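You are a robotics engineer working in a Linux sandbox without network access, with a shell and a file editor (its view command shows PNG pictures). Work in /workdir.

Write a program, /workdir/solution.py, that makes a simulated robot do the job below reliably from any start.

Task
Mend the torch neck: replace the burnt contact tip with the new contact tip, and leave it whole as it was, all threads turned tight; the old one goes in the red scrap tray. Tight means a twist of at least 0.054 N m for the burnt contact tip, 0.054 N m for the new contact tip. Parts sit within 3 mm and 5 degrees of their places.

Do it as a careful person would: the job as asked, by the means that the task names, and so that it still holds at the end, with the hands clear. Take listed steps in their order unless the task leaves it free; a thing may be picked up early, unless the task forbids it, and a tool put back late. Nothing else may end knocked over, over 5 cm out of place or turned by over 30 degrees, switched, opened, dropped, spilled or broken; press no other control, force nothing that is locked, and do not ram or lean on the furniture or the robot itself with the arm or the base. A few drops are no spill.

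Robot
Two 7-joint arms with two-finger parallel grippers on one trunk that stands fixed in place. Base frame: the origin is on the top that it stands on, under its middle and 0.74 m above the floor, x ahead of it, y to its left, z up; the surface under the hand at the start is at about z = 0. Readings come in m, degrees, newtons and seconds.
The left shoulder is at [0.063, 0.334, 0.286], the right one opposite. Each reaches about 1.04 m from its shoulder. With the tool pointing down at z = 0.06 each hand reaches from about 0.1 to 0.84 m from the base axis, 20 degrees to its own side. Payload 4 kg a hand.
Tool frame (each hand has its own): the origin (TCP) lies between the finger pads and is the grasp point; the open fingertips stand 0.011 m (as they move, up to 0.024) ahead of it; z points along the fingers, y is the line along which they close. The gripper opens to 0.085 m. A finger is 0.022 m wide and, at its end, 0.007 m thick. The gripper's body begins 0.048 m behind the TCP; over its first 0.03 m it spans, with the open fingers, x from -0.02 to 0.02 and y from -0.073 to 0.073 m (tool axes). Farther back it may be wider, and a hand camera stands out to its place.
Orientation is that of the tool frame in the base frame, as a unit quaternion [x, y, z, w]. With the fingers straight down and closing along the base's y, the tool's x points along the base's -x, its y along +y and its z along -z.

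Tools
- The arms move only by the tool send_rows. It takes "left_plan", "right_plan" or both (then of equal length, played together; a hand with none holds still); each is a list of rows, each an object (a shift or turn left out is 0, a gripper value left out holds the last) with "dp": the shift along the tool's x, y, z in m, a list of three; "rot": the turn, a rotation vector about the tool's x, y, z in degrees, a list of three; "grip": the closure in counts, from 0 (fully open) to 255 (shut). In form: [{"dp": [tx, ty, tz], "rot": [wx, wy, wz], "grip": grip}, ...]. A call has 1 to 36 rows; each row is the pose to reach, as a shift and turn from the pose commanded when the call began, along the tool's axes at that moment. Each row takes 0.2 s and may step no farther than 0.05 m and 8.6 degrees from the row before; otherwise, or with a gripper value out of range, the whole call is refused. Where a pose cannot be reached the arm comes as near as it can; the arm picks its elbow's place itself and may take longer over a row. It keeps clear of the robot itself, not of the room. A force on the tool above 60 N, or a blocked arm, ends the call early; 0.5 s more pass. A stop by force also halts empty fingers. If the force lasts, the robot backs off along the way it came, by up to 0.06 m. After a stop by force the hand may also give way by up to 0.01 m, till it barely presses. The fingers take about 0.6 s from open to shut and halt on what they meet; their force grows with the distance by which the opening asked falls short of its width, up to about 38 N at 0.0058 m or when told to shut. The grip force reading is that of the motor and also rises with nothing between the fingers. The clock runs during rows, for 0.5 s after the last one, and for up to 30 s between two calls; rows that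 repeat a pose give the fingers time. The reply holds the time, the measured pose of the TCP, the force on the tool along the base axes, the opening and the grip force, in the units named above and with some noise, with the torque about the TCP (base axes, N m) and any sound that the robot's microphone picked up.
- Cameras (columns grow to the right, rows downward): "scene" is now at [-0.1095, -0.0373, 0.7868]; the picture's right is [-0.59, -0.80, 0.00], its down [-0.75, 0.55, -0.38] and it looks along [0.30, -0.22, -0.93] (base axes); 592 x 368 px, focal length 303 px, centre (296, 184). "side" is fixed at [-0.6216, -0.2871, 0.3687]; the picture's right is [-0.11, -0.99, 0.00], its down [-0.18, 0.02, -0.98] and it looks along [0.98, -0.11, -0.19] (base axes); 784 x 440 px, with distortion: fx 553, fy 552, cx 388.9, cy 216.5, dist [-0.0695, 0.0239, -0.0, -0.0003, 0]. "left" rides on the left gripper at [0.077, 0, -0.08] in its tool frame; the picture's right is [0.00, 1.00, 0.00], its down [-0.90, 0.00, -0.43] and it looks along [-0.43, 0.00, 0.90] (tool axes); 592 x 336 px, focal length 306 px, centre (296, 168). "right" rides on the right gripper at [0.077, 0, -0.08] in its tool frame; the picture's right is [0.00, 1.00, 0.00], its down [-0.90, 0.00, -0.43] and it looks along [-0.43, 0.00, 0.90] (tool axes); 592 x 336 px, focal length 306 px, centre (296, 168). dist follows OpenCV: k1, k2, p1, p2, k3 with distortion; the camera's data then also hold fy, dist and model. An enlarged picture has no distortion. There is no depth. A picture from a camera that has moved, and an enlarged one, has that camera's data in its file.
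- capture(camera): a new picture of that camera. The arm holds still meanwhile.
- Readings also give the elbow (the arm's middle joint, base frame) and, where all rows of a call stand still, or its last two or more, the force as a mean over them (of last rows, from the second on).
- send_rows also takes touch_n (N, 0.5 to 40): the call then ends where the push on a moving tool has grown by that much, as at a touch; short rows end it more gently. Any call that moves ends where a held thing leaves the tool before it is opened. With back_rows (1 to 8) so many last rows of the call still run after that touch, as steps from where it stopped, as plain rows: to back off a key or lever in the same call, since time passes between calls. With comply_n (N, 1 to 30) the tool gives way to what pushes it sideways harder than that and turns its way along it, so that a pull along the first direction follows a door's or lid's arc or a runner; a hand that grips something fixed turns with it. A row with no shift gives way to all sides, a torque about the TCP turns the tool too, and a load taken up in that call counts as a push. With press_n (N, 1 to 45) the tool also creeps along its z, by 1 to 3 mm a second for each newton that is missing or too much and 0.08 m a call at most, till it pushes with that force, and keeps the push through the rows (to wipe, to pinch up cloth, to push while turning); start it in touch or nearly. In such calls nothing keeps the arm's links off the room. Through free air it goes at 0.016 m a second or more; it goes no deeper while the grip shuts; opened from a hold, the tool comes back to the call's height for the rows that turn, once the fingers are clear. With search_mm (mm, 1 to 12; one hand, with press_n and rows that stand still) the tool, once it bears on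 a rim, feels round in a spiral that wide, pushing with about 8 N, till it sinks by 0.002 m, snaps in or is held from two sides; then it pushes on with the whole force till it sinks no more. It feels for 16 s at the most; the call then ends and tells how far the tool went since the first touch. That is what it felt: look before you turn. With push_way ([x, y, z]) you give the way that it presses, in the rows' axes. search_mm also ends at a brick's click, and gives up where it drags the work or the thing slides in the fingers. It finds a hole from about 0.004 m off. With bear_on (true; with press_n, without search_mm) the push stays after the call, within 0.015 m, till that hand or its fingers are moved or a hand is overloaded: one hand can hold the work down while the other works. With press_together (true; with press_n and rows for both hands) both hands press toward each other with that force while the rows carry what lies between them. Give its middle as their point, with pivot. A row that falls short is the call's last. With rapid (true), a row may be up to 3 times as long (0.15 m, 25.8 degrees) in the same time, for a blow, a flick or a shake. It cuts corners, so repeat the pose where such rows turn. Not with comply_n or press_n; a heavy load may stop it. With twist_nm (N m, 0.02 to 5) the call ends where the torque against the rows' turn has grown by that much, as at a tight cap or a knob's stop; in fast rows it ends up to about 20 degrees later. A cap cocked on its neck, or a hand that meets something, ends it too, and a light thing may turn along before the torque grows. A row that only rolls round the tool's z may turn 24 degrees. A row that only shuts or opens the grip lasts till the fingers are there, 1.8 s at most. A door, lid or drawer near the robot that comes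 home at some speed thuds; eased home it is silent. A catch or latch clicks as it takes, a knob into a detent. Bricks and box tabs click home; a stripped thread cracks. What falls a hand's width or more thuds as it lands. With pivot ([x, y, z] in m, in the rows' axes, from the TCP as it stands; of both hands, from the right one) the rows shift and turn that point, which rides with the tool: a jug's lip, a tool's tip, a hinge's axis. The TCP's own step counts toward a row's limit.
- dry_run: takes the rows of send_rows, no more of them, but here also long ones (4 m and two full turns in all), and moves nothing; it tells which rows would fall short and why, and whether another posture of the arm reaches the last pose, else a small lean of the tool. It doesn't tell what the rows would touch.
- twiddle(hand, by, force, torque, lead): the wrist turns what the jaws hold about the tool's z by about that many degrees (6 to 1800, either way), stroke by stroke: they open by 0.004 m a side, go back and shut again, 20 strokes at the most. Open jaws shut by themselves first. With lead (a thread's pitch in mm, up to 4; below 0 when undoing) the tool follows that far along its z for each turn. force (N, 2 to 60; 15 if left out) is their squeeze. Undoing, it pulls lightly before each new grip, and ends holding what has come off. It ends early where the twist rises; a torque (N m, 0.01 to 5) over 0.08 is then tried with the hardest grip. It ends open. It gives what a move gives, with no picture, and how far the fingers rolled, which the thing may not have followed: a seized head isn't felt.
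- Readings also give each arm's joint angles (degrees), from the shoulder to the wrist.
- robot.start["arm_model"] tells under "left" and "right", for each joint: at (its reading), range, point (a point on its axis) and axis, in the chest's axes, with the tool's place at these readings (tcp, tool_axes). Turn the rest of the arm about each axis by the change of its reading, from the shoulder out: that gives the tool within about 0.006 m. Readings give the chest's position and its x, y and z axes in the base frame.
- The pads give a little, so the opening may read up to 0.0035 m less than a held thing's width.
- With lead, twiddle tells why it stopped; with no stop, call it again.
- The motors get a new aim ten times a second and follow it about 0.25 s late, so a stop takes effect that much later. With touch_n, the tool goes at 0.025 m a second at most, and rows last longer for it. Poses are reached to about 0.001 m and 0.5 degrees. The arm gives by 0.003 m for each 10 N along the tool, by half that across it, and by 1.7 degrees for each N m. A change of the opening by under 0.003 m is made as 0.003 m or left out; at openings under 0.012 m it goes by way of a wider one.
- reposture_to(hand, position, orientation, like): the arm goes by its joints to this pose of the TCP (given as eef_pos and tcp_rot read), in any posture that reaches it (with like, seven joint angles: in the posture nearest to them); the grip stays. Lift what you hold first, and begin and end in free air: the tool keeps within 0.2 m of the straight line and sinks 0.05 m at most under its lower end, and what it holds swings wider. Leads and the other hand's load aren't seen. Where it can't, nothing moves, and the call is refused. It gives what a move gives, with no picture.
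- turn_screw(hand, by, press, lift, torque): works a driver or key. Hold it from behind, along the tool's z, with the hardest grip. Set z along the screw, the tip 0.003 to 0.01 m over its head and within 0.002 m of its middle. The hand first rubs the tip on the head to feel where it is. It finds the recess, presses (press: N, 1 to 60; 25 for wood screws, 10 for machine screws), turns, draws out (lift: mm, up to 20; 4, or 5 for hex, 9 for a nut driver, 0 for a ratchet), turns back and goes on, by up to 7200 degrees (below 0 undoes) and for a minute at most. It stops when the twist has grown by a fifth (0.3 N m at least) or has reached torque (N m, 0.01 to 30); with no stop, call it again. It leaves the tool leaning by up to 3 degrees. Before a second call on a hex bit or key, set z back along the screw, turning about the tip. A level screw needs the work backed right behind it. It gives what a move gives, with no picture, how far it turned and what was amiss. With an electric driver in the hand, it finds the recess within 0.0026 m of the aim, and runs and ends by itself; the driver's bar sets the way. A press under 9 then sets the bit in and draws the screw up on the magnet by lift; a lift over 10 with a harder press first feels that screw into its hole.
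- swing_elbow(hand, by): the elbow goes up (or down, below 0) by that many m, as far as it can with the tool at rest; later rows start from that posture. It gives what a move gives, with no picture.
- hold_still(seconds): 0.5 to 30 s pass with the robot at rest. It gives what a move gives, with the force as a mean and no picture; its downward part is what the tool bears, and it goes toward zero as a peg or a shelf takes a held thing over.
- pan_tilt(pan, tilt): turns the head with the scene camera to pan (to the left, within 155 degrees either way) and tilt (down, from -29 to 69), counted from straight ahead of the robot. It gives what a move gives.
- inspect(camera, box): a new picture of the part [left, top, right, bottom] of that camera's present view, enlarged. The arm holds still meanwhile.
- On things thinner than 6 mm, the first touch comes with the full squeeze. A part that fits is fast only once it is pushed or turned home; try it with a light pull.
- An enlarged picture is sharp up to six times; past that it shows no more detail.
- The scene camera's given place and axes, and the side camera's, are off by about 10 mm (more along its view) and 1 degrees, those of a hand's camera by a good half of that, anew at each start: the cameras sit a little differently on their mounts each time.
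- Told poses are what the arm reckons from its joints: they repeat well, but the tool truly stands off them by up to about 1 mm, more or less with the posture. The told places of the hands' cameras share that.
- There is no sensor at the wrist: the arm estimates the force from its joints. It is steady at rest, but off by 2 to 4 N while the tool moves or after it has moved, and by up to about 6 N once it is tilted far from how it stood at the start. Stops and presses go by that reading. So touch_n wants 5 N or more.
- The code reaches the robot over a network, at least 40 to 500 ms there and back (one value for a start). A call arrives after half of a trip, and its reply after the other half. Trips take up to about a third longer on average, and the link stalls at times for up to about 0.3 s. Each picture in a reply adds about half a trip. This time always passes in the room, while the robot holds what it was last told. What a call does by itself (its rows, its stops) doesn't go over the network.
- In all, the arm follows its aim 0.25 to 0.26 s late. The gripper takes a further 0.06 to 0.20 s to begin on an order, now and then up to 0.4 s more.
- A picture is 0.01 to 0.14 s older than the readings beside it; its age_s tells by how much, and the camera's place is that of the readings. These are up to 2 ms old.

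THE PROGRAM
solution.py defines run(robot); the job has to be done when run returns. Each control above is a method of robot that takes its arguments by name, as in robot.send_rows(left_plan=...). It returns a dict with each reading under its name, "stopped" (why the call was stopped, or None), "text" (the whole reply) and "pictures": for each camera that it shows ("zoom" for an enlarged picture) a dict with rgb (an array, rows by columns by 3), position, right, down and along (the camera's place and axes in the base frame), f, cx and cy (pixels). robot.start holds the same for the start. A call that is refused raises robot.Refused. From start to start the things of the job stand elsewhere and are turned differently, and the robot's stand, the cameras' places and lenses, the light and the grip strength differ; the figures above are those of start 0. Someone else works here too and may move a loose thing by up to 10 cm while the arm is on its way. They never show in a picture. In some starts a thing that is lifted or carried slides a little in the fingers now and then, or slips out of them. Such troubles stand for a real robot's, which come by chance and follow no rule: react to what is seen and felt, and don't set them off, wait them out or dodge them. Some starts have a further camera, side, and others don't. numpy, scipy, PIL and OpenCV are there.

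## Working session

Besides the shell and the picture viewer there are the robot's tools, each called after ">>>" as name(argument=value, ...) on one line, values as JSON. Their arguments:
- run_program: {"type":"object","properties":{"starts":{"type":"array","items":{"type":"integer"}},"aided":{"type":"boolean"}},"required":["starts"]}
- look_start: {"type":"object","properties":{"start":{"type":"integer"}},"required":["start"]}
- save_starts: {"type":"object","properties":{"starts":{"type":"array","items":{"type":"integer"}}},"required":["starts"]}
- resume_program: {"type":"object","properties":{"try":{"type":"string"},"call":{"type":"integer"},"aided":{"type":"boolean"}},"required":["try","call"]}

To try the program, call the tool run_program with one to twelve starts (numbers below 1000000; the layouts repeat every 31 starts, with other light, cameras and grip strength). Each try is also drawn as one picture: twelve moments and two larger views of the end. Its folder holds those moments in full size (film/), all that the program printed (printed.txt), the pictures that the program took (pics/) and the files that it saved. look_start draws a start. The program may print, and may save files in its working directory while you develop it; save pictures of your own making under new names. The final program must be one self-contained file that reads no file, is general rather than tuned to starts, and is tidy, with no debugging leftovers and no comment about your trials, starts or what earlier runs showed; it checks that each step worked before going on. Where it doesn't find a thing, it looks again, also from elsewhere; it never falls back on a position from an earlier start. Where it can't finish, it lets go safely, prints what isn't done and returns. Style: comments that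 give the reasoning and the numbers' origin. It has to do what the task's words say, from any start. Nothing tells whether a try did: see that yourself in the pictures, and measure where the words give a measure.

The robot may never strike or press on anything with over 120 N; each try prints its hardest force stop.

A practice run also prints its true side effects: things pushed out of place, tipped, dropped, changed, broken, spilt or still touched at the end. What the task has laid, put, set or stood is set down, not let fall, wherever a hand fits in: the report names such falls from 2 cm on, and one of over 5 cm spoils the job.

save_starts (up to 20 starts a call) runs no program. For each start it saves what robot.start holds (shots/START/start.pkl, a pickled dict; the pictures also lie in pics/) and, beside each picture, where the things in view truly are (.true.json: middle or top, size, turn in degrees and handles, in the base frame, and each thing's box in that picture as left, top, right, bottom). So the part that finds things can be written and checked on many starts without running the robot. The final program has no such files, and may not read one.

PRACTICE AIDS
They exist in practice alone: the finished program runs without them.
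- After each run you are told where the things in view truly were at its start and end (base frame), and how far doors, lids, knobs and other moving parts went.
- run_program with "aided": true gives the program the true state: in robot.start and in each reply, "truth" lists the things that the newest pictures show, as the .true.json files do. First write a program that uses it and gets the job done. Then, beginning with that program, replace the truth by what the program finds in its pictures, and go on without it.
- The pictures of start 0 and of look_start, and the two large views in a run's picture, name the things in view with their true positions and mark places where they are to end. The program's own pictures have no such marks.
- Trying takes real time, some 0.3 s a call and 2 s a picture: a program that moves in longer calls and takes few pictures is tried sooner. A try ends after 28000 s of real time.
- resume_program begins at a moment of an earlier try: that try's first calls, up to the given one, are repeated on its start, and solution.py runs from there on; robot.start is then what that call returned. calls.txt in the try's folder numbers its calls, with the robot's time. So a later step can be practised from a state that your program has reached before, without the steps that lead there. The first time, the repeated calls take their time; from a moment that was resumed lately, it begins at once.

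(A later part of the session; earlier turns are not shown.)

>>> run_program(starts=[214,231,232,233,237,238,244,249], aided=true)

```text
start 214: the program ran to its end; ended at 1505 s after 837 calls; force stops 0; side effects: none; picture: runs/072_start214/film.png
truly, at the start (base frame, m): new contact tip middle [0.135, -0.036, 0.011], turned 17.0 degrees; torch nozzle middle [0.11, -0.205, 0.103], turned 90.0 degrees; scrap top [0.129, 0.169, 0.004], turned 95.0 degrees
truly, at the end (base frame, m): gas diffuser middle [0.11, -0.205, 0.091], turned 90.0 degrees; new contact tip middle [0.11, -0.205, 0.119], turned 112.0 degrees; torch nozzle middle [-0.063, -0.035, 0.015], turned -4.0 degrees; burnt contact tip middle [0.129, 0.156, 0.012], turned 175.0 degrees; scrap top [0.129, 0.169, 0.004], turned 95.0 degrees; red scrap tray middle [0.129, 0.169, 0.013], turned 95.0 degrees; clamp bar middle [0.04, -0.66, 0.007], turned 88.0 degrees; star knob middle [0.04, -0.585, 0.016], turned 90.0 degrees
DROP new contact tip [ 0.145 -0.07   0.124]
![125] heard: thud
Setback: the new contact tip slipped out of the fingers
DROP nozzle [ 0.084 -0.184  0.212]
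![218] heard: thud
Setback: the nozzle slipped out of the fingers
Setback: didn't find the nozzle
Setback: didn't find the nozzle
Setback: didn't find the nozzle
Setback: didn't find the nozzle
Setback: didn't find the nozzle
Not done: put the nozzle back on
END 1504.8 s 836 calls 1 refused; cpu 145 | wall 0.360 spots 2131 leaf [ 21. -16.] -7.2 tray [ 1. 10.] holder [ 2. -1.] turn it has come off its th neck [-0.   0.1 -0. ] rise new 4.4 turn the twist at the wrist rise new -0.0

start 231: the program ran to its end; ended at 1499 s after 732 calls; force stops 0; side effects: none; picture: runs/072_start231/film.png
truly, at the start (base frame, m): new contact tip middle [0.052, -0.108, 0.008], turned -165.0 degrees; torch nozzle middle [0.025, -0.18, 0.103], turned -45.0 degrees; scrap top [0.181, -0.388, 0.004], turned -53.0 degrees; leaflet middle [0.278, -0.175, 0.133], turned -43.0 degrees; red scrap tray middle [0.181, -0.388, 0.013], turned -53.0 degrees
truly, at the end (base frame, m): gas diffuser middle [0.025, -0.18, 0.091], turned -45.0 degrees; new contact tip middle [0.1, -0.089, 0.011], turned -149.0 degrees; torch nozzle middle [-0.078, 0.194, 0.015], turned 64.0 degrees; burnt contact tip middle [0.113, -0.325, 0.008], turned -167.0 degrees; scrap top [0.183, -0.391, 0.004], turned -53.0 degrees; leaflet middle [0.278, -0.175, 0.133], turned -43.0 degrees; red scrap tray middle [0.183, -0.391, 0.013], turned -53.0 degrees
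DROP nozzle [0.145 0.082 0.343]
![76] heard: thud, thud
Setback: the nozzle slipped out of the fingers
DROP burnt contact tip [ 0.215 -0.241  0.259]
![221] heard: thud
Setback: the burnt contact tip slipped out of the fingers
Setback: found no way to grip the burnt contact tip
Setback: found no way to grip the burnt contact tip
Setback: found no way to grip the burnt contact tip
Setback: found no way to grip the burnt contact tip
Setback: found no way to grip the burnt contact tip
DROP new contact tip [ 0.062 -0.044  0.219]
![299] heard: thud
Setback: the new contact tip slipped out of the fingers
Setback: didn't find the new contact tip
Setback: didn't find the new contact tip
Setback: didn't find the new contact tip
Setback: didn't find the new contact tip
Setback: didn't find the new contact tip
Not done: put the burnt tip in the scrap tray; screw the new tip in tight; put the nozzle back on
END 1499.4 s 732 calls 0 refused; cpu 212 | wall 0.405 spots 2125 leaf [-6. -1.] -0.9 tray None holder [0. 1.] turn it has come off its th

start 232: the program ran to its end; ended at 820 s after 323 calls; force stops 0; side effects: none; picture: runs/072_start232/film.png
truly, at the start (base frame, m): new contact tip middle [0.063, -0.107, 0.008], turned -127.0 degrees; torch nozzle middle [0.025, -0.18, 0.103], turned -45.0 degrees; scrap top [0.241, -0.402, 0.004], turned -67.0 degrees; red scrap tray middle [0.241, -0.402, 0.013], turned -67.0 degrees; leaflet middle [0.287, -0.179, 0.133], turned -46.0 degrees
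truly, at the end (base frame, m): new contact tip middle [0.025, -0.18, 0.119], turned 162.0 degrees; torch nozzle middle [0.13, -0.152, 0.015], turned -149.0 degrees; burnt contact tip middle [0.245, -0.406, 0.012], turned 40.0 degrees; scrap top [0.241, -0.402, 0.004], turned -67.0 degrees; leaflet middle [0.295, -0.173, 0.133], turned -49.0 degrees; red scrap tray middle [0.241, -0.402, 0.013], turned -67.0 degrees
DROP nozzle [ 0.042 -0.152  0.252]
![41] heard: thud
Setback: the nozzle slipped out of the fingers
DROP burnt contact tip [ 0.023 -0.154  0.159]
Setback: the burnt contact tip slipped out of the fingers
DROP new contact tip [0.115 0.092 0.288]
![176] heard: thud
Setback: the new contact tip slipped out of the fingers
Setback: found no way to grip the nozzle
Setback: found no way to grip the nozzle
Setback: found no way to grip the nozzle
Setback: found no way to grip the nozzle
Setback: found no way to grip the nozzle
Setback: found no way to grip the nozzle
Not done: put the nozzle back on
END 820.1 s 322 calls 1 refused; cpu 97 | wall 0.408 spots 2036 leaf [-6. -2.] -2.5 tray [-4.  5.] holder [-0.  1.] turn it has come off its th laid neck [ 0.1  0.5 -0. ] rise new 5.2 turn the twist at the wrist rise new 0.4

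start 233: the program ran to its end; ended at 737 s after 323 calls; force stops 0; side effects: none; picture: runs/072_start233/film.png
truly, at the start (base frame, m): new contact tip middle [0.064, -0.204, 0.018], turned 17.0 degrees; torch nozzle middle [0.025, -0.18, 0.103], turned -45.0 degrees; scrap top [0.172, -0.429, 0.004], turned -54.0 degrees; leaflet middle [0.35, -0.121, 0.133], turned -59.0 degrees; red scrap tray middle [0.172, -0.429, 0.013], turned -54.0 degrees
truly, at the end (base frame, m): gas diffuser middle [0.025, -0.181, 0.091], turned -45.0 degrees; new contact tip middle [0.025, -0.18, 0.119], turned 21.0 degrees; torch nozzle middle [0.025, -0.18, 0.103], turned -102.0 degrees; scrap top [0.172, -0.43, 0.004], turned -54.0 degrees; leaflet middle [0.35, -0.121, 0.133], turned -59.0 degrees; red scrap tray middle [0.172, -0.43, 0.013], turned -54.0 degrees
DROP nozzle [ 0.209 -0.218  0.101]
Setback: the nozzle slipped out of the fingers
DROP burnt contact tip [ 0.193 -0.212  0.189]
![95] heard: thud
Setback: the burnt contact tip slipped out of the fingers
DROP new contact tip [ 0.029 -0.158  0.153]
Setback: the new contact tip slipped out of the fingers
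![257] the left tool went since the first touch: [0.001, 0.0003, -0.0007]
The torch neck is mended.
END 736.9 s 323 calls 0 refused; cpu 62 | wall 0.393 spots 2247 leaf [-6.  1.] -0.8 tray None holder [-1. -0.] turn it has come off its th laid laid neck [ 0.   0.3 -0. ] rise new 4.0 turn the twist at the wrist rise new 0.5 rise noz 0.3

start 237: the program ran to its end; ended at 650 s after 260 calls; force stops 0; side effects: none; picture: runs/072_start237/film.png
truly, at the start (base frame, m): new contact tip middle [0.059, -0.223, 0.017], turned -58.0 degrees; torch nozzle middle [0.025, -0.18, 0.103], turned -45.0 degrees; scrap top [0.227, -0.389, 0.004], turned -64.0 degrees; leaflet middle [0.386, -0.068, 0.133], turned -24.0 degrees; red scrap tray middle [0.227, -0.389, 0.013], turned -64.0 degrees
truly, at the end (base frame, m): new contact tip middle [0.025, -0.18, 0.119], turned 5.0 degrees; torch nozzle middle [0.025, -0.18, 0.103], turned 39.0 degrees; burnt contact tip middle [0.22, -0.388, 0.012], turned 114.0 degrees; scrap top [0.223, -0.38, 0.004], turned -64.0 degrees; red scrap tray middle [0.223, -0.38, 0.013], turned -64.0 degrees; leaflet middle [0.386, -0.068, 0.133], turned -24.0 degrees
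DROP nozzle [ 0.074 -0.095  0.165]
![47] heard: thud
Setback: the nozzle slipped out of the fingers
DROP burnt contact tip [ 0.283 -0.219  0.16 ]
![86] heard: thud
Setback: the burnt contact tip slipped out of the fingers
![183] the left tool went since the first touch: [-0.0017, -0.0001, -0.0037] stopped in row 2 (left hand): it sank and bears again, or is held from two sides; the commanded pose is now the measured one
The torch neck is mended.
END 650.1 s 259 calls 1 refused; cpu 42 | wall 0.394 spots 2700 leaf [-9. -3.] 0.5 tray [ 4. -2.] holder [0. 1.] turn it has come off its th laid neck [ 0.   0.1 -0. ] rise new 5.1 turn the twist at the wrist rise new 0.6 rise noz 0.0

start 238: the program ran to its end; ended at 743 s after 323 calls; force stops 0; side effects: none; picture: runs/072_start238/film.png
truly, at the start (base frame, m): new contact tip middle [0.099, -0.264, 0.008], turned -120.0 degrees; torch nozzle middle [0.025, -0.18, 0.103], turned -45.0 degrees; scrap top [0.256, -0.426, 0.004], turned -35.0 degrees; leaflet middle [0.419, -0.147, 0.133], turned -64.0 degrees; red scrap tray middle [0.256, -0.426, 0.013], turned -35.0 degrees
truly, at the end (base frame, m): new contact tip middle [0.025, -0.18, 0.119], turned 38.0 degrees; torch nozzle middle [0.025, -0.18, 0.103], turned -121.0 degrees; burnt contact tip middle [0.26, -0.406, 0.012], turned -6.0 degrees; red scrap tray middle [0.256, -0.428, 0.013], turned -35.0 degrees; leaflet middle [0.419, -0.147, 0.133], turned -64.0 degrees
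DROP new contact tip [ 0.144 -0.184  0.065]
Setback: the new contact tip slipped out of the fingers
DROP nozzle [ 0.074 -0.09   0.088]
Setback: the nozzle slipped out of the fingers
The torch neck is mended.
END 743.3 s 323 calls 0 refused; cpu 49 | wall 0.402 spots 2508 leaf [-5.  5.] 0.5 tray [ 5. -3.] holder [-2. -2.] turn it has come off its th laid neck [ 0.6 -0.7  0. ] rise new 4.2 turn the twist at the wrist rise new 1.4 laid rise noz -0.4

start 244: the program ran to its end; ended at 1166 s after 604 calls; force stops 0; side effects: tn burnt was dropped, not set down; picture: runs/072_start244/film.png
truly, at the start (base frame, m): new contact tip middle [0.099, 0.011, 0.008], turned -18.0 degrees; torch nozzle middle [0.11, -0.105, 0.103], turned 90.0 degrees; scrap top [0.007, 0.174, 0.004], turned 90.0 degrees
truly, at the end (base frame, m): gas diffuser middle [0.109, -0.105, 0.091], turned 89.0 degrees; new contact tip middle [0.11, -0.105, 0.119], turned 127.0 degrees; torch nozzle middle [0.11, -0.105, 0.103], turned -35.0 degrees; burnt contact tip middle [0.048, 0.023, 0.008], turned -110.0 degrees; scrap top [0.007, 0.174, 0.004], turned 90.0 degrees; clamp bar middle [0.04, -0.56, 0.007], turned 88.0 degrees; star knob middle [0.04, -0.485, 0.016], turned 90.0 degrees; leaflet middle [-0.179, 0.016, 0.133], turned 84.0 degrees; red scrap tray middle [0.007, 0.174, 0.013], turned 90.0 degrees; leaflet middle [-0.289, -0.855, 0.133], turned 90.0 degrees
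DROP nozzle [ 0.034 -0.173  0.134]
![45] heard: thud
Setback: the nozzle slipped out of the fingers
DROP burnt contact tip [0.077 0.021 0.173]
![83] heard: thud
Setback: the burnt contact tip slipped out of the fingers
Setback: didn't find the burnt contact tip
Setback: didn't find the burnt contact tip
Setback: didn't find the burnt contact tip
Setback: didn't find the burnt contact tip
Setback: didn't find the burnt contact tip
![368] stopped (left hand): the held thing left the tool; the commanded pose is now the measured one
Setback: the new contact tip slipped out of the fingers
DROP new contact tip [ 0.11  -0.104  0.155]
![390] heard: thud
Setback: the new contact tip slipped out of the fingers
![422] stopped (left hand): the held thing left the tool; the commanded pose is now the measured one
Setback: the new contact tip slipped out of the fingers
![500] stopped (left hand): the held thing left the tool; the commanded pose is now the measured one
Setback: the nozzle slipped out of the fingers
![527] stopped (left hand): the held thing left the tool; the commanded pose is now the measured one
Setback: the nozzle slipped out of the fingers
![583] the left tool went since the first touch: [-0.0018, 0.0002, -0.0221] stopped in row 2 (left hand): it sank and bears again, or is held from two sides; the commanded pose is now the measured one
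Not done: put the burnt tip in the scrap tray
END 1165.8 s 604 calls 0 refused; cpu 87 | wall 0.364 spots 2038 leaf [122. 863.] -5.2 tray [-1.  5.] holder [ 0. -1.] turn it has come off its th laid rise new None neck [ 0.2  0.5 -0. ] rise new 5.8 turn the twist at the wrist rise new 1.1 laid rise noz 0.7

start 249: the program ran to its end; ended at 788 s after 338 calls; force stops 0; side effects: none; picture: runs/072_start249/film.png
truly, at the start (base frame, m): new contact tip middle [0.017, -0.12, 0.008], turned -90.0 degrees; torch nozzle middle [0.11, -0.155, 0.103], turned 90.0 degrees; scrap top [0.018, 0.151, 0.004], turned 108.0 degrees
truly, at the end (base frame, m): new contact tip middle [0.11, -0.155, 0.119], turned -16.0 degrees; torch nozzle middle [0.11, -0.155, 0.103], turned 55.0 degrees; burnt contact tip middle [0.014, 0.145, 0.012], turned 63.0 degrees; scrap top [0.018, 0.151, 0.004], turned 108.0 degrees; clamp bar middle [0.04, -0.61, 0.007], turned 88.0 degrees; star knob middle [0.04, -0.535, 0.016], turned 90.0 degrees; leaflet middle [-0.194, -0.117, 0.133], turned 100.0 degrees; red scrap tray middle [0.018, 0.151, 0.013], turned 108.0 degrees
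DROP nozzle [ 0.112 -0.151  0.21 ]
Setback: the nozzle slipped out of the fingers
DROP burnt contact tip [ 0.102 -0.174  0.18 ]
Setback: the burnt contact tip slipped out of the fingers
![118] stopped (left hand): the held thing left the tool; the commanded pose is now the measured one
Setback: the burnt contact tip slipped out of the fingers
![140] stopped (left hand): the held thing left the tool; the commanded pose is now the measured one
Setback: the burnt contact tip slipped out of the fingers
DROP new contact tip [ 0.208 -0.148  0.047]
Setback: the new contact tip slipped out of the fingers
![300] stopped (left hand): the held thing left the tool; the commanded pose is now the measured one
Setback: the nozzle slipped out of the fingers
The torch neck is mended.
END 788.3 s 338 calls 0 refused; cpu 55 | wall 0.361 spots 2209 leaf [ 5. -3.] -0.4 tray [-1. -4.] holder [ 1. -1.] rise noz 12.0 turn it has come off its th laid neck [ 0.   0.2 -0. ] rise new 5.5 turn the twist at the wrist rise new 1.4 rise noz 0.5
```

```bash
cd /workdir && ls && ls src && wc -l src/* && cat mk.sh && cat x2.py
```

```text
cal.pkl
crop.py
dev.py
ds.py
e1.py
e10.py
e11.py
e12.py
e13.py
e14.py
e15.py
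e16.py
e2.py
e3.py
e4.py
e5.py
e6.py
e7.py
e8.py
e9.py
ed.py
exp.py
f0.txt
f1.txt
fake.py
final.py
final_052.py
held.pkl
hooks.py
last.py
lib0.py
loc.pkl
log.txt
mc_noz.pkl
mc_tip.pkl
mk.sh
mont.py
o.png
pics
rec.pkl
runs
rv.py
shots
solution.py
src
src_bak31
src_bak42
src_bak47
src_bak48
src_bak63
src_drag
src_v1
stand.pkl
start0
t.py
t10.py
t11.py
t12.py
t13.py
t2.py
t20.py
t21.py
t22.py
t23.py
t24.py
t25.py
t3.py
t30.py
t31.py
t32.py
t33.py
t34.py
t35.py
t36.py
t37.py
t38.py
t39.py
t4.py
t40.py
t41.py
t42.py
t43.py
t44.py
t45.py
t46.py
t47.py
t48.py
t49.py
t5.py
t50.py
t51.py
t52.py
t53.py
t54.py
t55.py
t56.py
t57.py
t6.py
t7.py
t8.py
t9.py
tab.py
things.pkl
tips.pkl
v
ver.py
vis.py
x1.py
x2.py
x3.py
x3a.py
x3b.py
x4.py
x5.py
x6.py
x7.py
x8.py
0_head.py
a_geom.py
b_shapes.py
c_view.py
d_find.py
e_arm.py
f_hold.py
g_bench.py
h_hand.py
i_scout.py
j_job.py
    20 src/0_head.py
   140 src/a_geom.py
   145 src/b_shapes.py
   275 src/c_view.py
   203 src/d_find.py
   179 src/e_arm.py
   113 src/f_hold.py
   136 src/g_bench.py
   245 src/h_hand.py
   274 src/i_scout.py
   417 src/j_job.py
  2147 total
cat src/*.py > final.py; if [ "$1" = final ]; then cp final.py solution.py; else cat final.py hooks.py $1 > solution.py; fi; python3 -c "import solution"

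# ---- dev only: let things fall at random moments
_swing = Hand.swing; _plan = {}
def swing(self, joints, tcp, tool):
    if not _plan:
        rng = _plan['rng'] = np.random.default_rng(int(abs(sum(self.robot.start['pictures']['scene']['position'])) * 1e7))
        _plan.update({NOZZLE: int(rng.choice([0, 1, 2, 3, 4, 5])), OLD_TIP: int(rng.choice([0, 0, 1, 2, 9])), NEW_TIP: int(rng.choice([0, 1, 2, 3, 4, 5]))})
    if self.part:
        _plan[self.part] -= 1
        if _plan[self.part] == -1:
            share = _plan['rng'].uniform(0.1, 0.9); q = self.joints + share * (joints - self.joints); p, R, _, _ = self.chain.forward(q)
            _swing(self, q, p[0], R[0]); where = self.part_pose()[0]; print('DROP', self.part.name, where.round(3))
            self.robot.send_rows(left_plan=[{'grip': int(255 * (1 - (self.width + .008) / .085))}]); self.moved(self.robot.send_rows(left_plan=[{'grip': 255}]))
    return _swing(self, joints, tcp, tool)
Hand.swing = swing
```

```bash
cd /workdir && ls runs | tail -12 && ls runs/072_start232 && cut -c1-200 runs/072_start232/log.txt | tail -80
```

```text
071_start251
071_start252
071_start253
071_start254
072_start214
072_start231
072_start232
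072_start233
072_start237
072_start238
072_start244
072_start249
calls.txt
film
film.png
log.txt
pics
printed.txt
solution.py
views.pkl
> bring_to_neck nozzle
> pick_up nozzle
> look_at
  [287] 740s repos 0  [ 0.0858 -0.1507  0.1903] [   3.    -0.5 -173.8] w 0.0255 F [0.3, -0.1, 0.5] q [86 31 -1 86  1 65 86]
  [288] 742s repos 0  [ 0.1195 -0.155   0.1604] [  1.3   0.1 176.8] w 0.0255 F [1.5, 0.2, 0.4] q [ 83  33   0  89   0  59 100]
  [289] 743s repos 0  [ 0.1452 -0.1517  0.1259] [  0.1  -0.  179.9] w 0.0255 F [-0.7, 0.0, 0.8] q [79 35 -1 93  1 52 99]
> look_again nozzle
  [291] inspect left
   fit nozzle 1 [ 0.1317 -0.1523  0.017 ] tilt 87.0 to 121 sup 1.0 moved [ 1.7 -0.3  0. ] TRUE [0.13, -0.152, 0.015] 90
   fit nozzle 2 [ 0.1309 -0.1519  0.017 ] tilt 87.0 to 121 sup 0.92 moved [-0.8  0.4  0. ] TRUE [0.13, -0.152, 0.015] 90
Setback: found no way to grip the nozzle
> back_off
  [293] 749s send_ 1  [ 0.1448 -0.1519  0.1263] [ -0.   -0.1 179.9] w 0.0335 F [-0.8, 0.0, 0.8] q [79 35 -1 93  1 52 99]
> refit_nozzle
> bring_to_neck nozzle
> pick_up nozzle
> look_at
  [294] 755s repos 0  [ 0.1305 -0.1367  0.1264] [ -0.2   0.2 -90.2] w 0.0335 F [0.8, 0.0, 0.9] q [82 33  1 97 -1 50 10]
> look_again nozzle
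  [296] inspect left
   fit nozzle 1 [ 0.1309 -0.1523  0.017 ] tilt 87.0 to 120 sup 0.81 moved [ 0.1 -0.3 -0. ] TRUE [0.13, -0.152, 0.015] 90
   fit nozzle 3 [ 0.1307 -0.1521  0.017 ] tilt 87.0 to 120 sup 0.82 moved [-0.3  0.2  0. ] TRUE [0.13, -0.152, 0.015] 90
Setback: found no way to grip the nozzle
> back_off
  [298] 760s send_ 1  [ 0.1304 -0.1366  0.1272] [ -0.2   0.2 -90.2] w 0.0416 F [0.2, 0.4, -0.2] q [82 33  1 97 -1 50 10]
> refit_nozzle
> bring_to_neck nozzle
> pick_up nozzle
> look_at
  [299] 763s repos 0  [ 0.128  -0.1407  0.1919] [ -0.1  -1.4 -45.5] w 0.0416 F [0.9, 0.1, -1.3] q [ 84  28   2  91   1  60 -37]
  [300] 768s repos 0  [ 0.1368 -0.1495  0.1919] [-1.1  4.6 37.3] w 0.0416 F [0.3, 0.5, -0.3] q [  83   30    8   89  -10   62 -108]
  [301] 771s repos 0  [ 0.1306 -0.1678  0.1265] [-0.1  0.1 89.9] w 0.0416 F [0.1, -0.3, 1.1] q [  91   37   16   91  -12   54 -162]
> look_again nozzle
  [303] inspect left
   fit nozzle 1 [ 0.1299 -0.1533  0.017 ] tilt 87.0 to 120 sup 1.0 moved [-0.8 -1.2 -0. ] TRUE [0.13, -0.152, 0.015] 90
   fit nozzle 4 [ 0.1304 -0.1524  0.017 ] tilt 87.0 to 120 sup 0.62 moved [0.5 0.8 0. ] TRUE [0.13, -0.152, 0.015] 90
Setback: found no way to grip the nozzle
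> back_off
> refit_nozzle
> bring_to_neck nozzle
> pick_up nozzle
> look_at
  [305] 779s repos 0  [ 0.1369 -0.205   0.1307] [-1.9  4.2 61. ] w 0.0416 F [-0.6, 0.0, 0.9] q [  86   40   11   83  -14   57 -131]
  [306] 782s repos 0  [ 0.1293 -0.188   0.1253] [ 8.9 10.6  8.3] w 0.0416 F [-0.7, 0.5, 0.4] q [ 77  46   0  73  -9  72 -82]
  [307] 785s repos 0  [ 0.1421 -0.1697  0.1259] [ 12.8  12.8 -29.8] w 0.0416 F [-0.1, -0.9, 2.2] q [ 75  48   0  71  -9  78 -42]
> look_again nozzle
  [309] inspect left
   fit nozzle 1 [ 0.1302 -0.1519  0.017 ] tilt 87.0 to 119 sup 0.71 moved [-0.2  0.5  0. ] TRUE [0.13, -0.152, 0.015] 90
   fit nozzle 5 [ 0.1303 -0.1522  0.017 ] tilt 87.0 to 120 sup 0.63 moved [ 0.1 -0.3  0. ] TRUE [0.13, -0.152, 0.015] 90
Setback: found no way to grip the nozzle
> back_off
> refit_nozzle
> bring_to_neck nozzle
> pick_up nozzle
> look_at
  [311] 792s repos 0  [ 0.1172 -0.1394  0.1176] [  6.9  -1.7 -44. ] w 0.0416 F [1.1, 0.7, 1.3] q [ 84  38   0  90   3  59 -42]
  [312] 800s repos 0  [ 0.1177 -0.1474  0.1728] [ -8.3 -13.4 157.8] w 0.0416 F [1.6, 0.4, 2.2] q [ 89  26  -4 102  22  46  96]
  [313] 802s repos 0  [ 0.119  -0.135   0.1259] [-12.7 -12.8 150. ] w 0.0416 F [0.2, -0.8, 0.2] q [ 90  27  -1 112  27  31  97]
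> look_again nozzle
  [315] inspect left
   fit nozzle 1 [ 0.1317 -0.1542  0.017 ] tilt 87.0 to 123 sup 1.0 moved [ 1.4 -2.   0. ] TRUE [0.13, -0.152, 0.015] 90
   fit nozzle 6 [ 0.1304 -0.1524  0.017 ] tilt 87.0 to 120 sup 0.67 moved [-1.3  1.8  0. ] TRUE [0.13, -0.152, 0.015] 90
Setback: found no way to grip the nozzle
> back_off
> refit_nozzle
> bring_to_neck nozzle
> pick_up nozzle
> look_at
  [317] 809s repos 0  [ 0.1175 -0.1366  0.1274] [-13.6 -12.6 179.8] w 0.0416 F [1.5, -1.1, 0.7] q [ 89  27  -3 113  29  30  65]
  [318] 812s repos 0  [ 0.1149 -0.1172  0.1236] [ -12.6  -12.6 -142.1] w 0.0416 F [0.3, 0.6, -0.6] q [ 91  26   0 115  28  29  27]
  [319] 814s repos 0  [ 0.1142 -0.1157  0.1199] [ -12.5  -12.8 -120.1] w 0.0416 F [0.0, 0.2, 1.0] q [ 91  26  -1 116  29  29   3]
> look_again nozzle
  [321] inspect left
   fit nozzle 1 [ 0.131  -0.1522  0.017 ] tilt 87.0 to 122 sup 1.0 moved [0.6 0.2 0. ] TRUE [0.13, -0.152, 0.015] 90
   fit nozzle 7 [ 0.1305 -0.1523  0.017 ] tilt 87.0 to 120 sup 0.76 moved [-0.4 -0.   0. ] TRUE [0.13, -0.152, 0.015] 90
Setback: found no way to grip the nozzle
> stand_clear
  [322] 820s repos 0  [ 0.1141 -0.1157  0.2707] [ -12.5  -13.1 -120.1] w 0.0416 F [-0.1, 0.3, -0.2] q [ 88  13  -5 102  18  55  18]
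Not done: put the nozzle back on
END 820.1 s 322 calls 1 refused; cpu 97 | wall 0.408 spots 2036 leaf [-6. -2.] -2.5 tray [-4.  5.] holder [-0.  1.] turn it has come off its th laid neck [ 0.1  0.5 -0. ] rise new 5.2 turn the twist a
```

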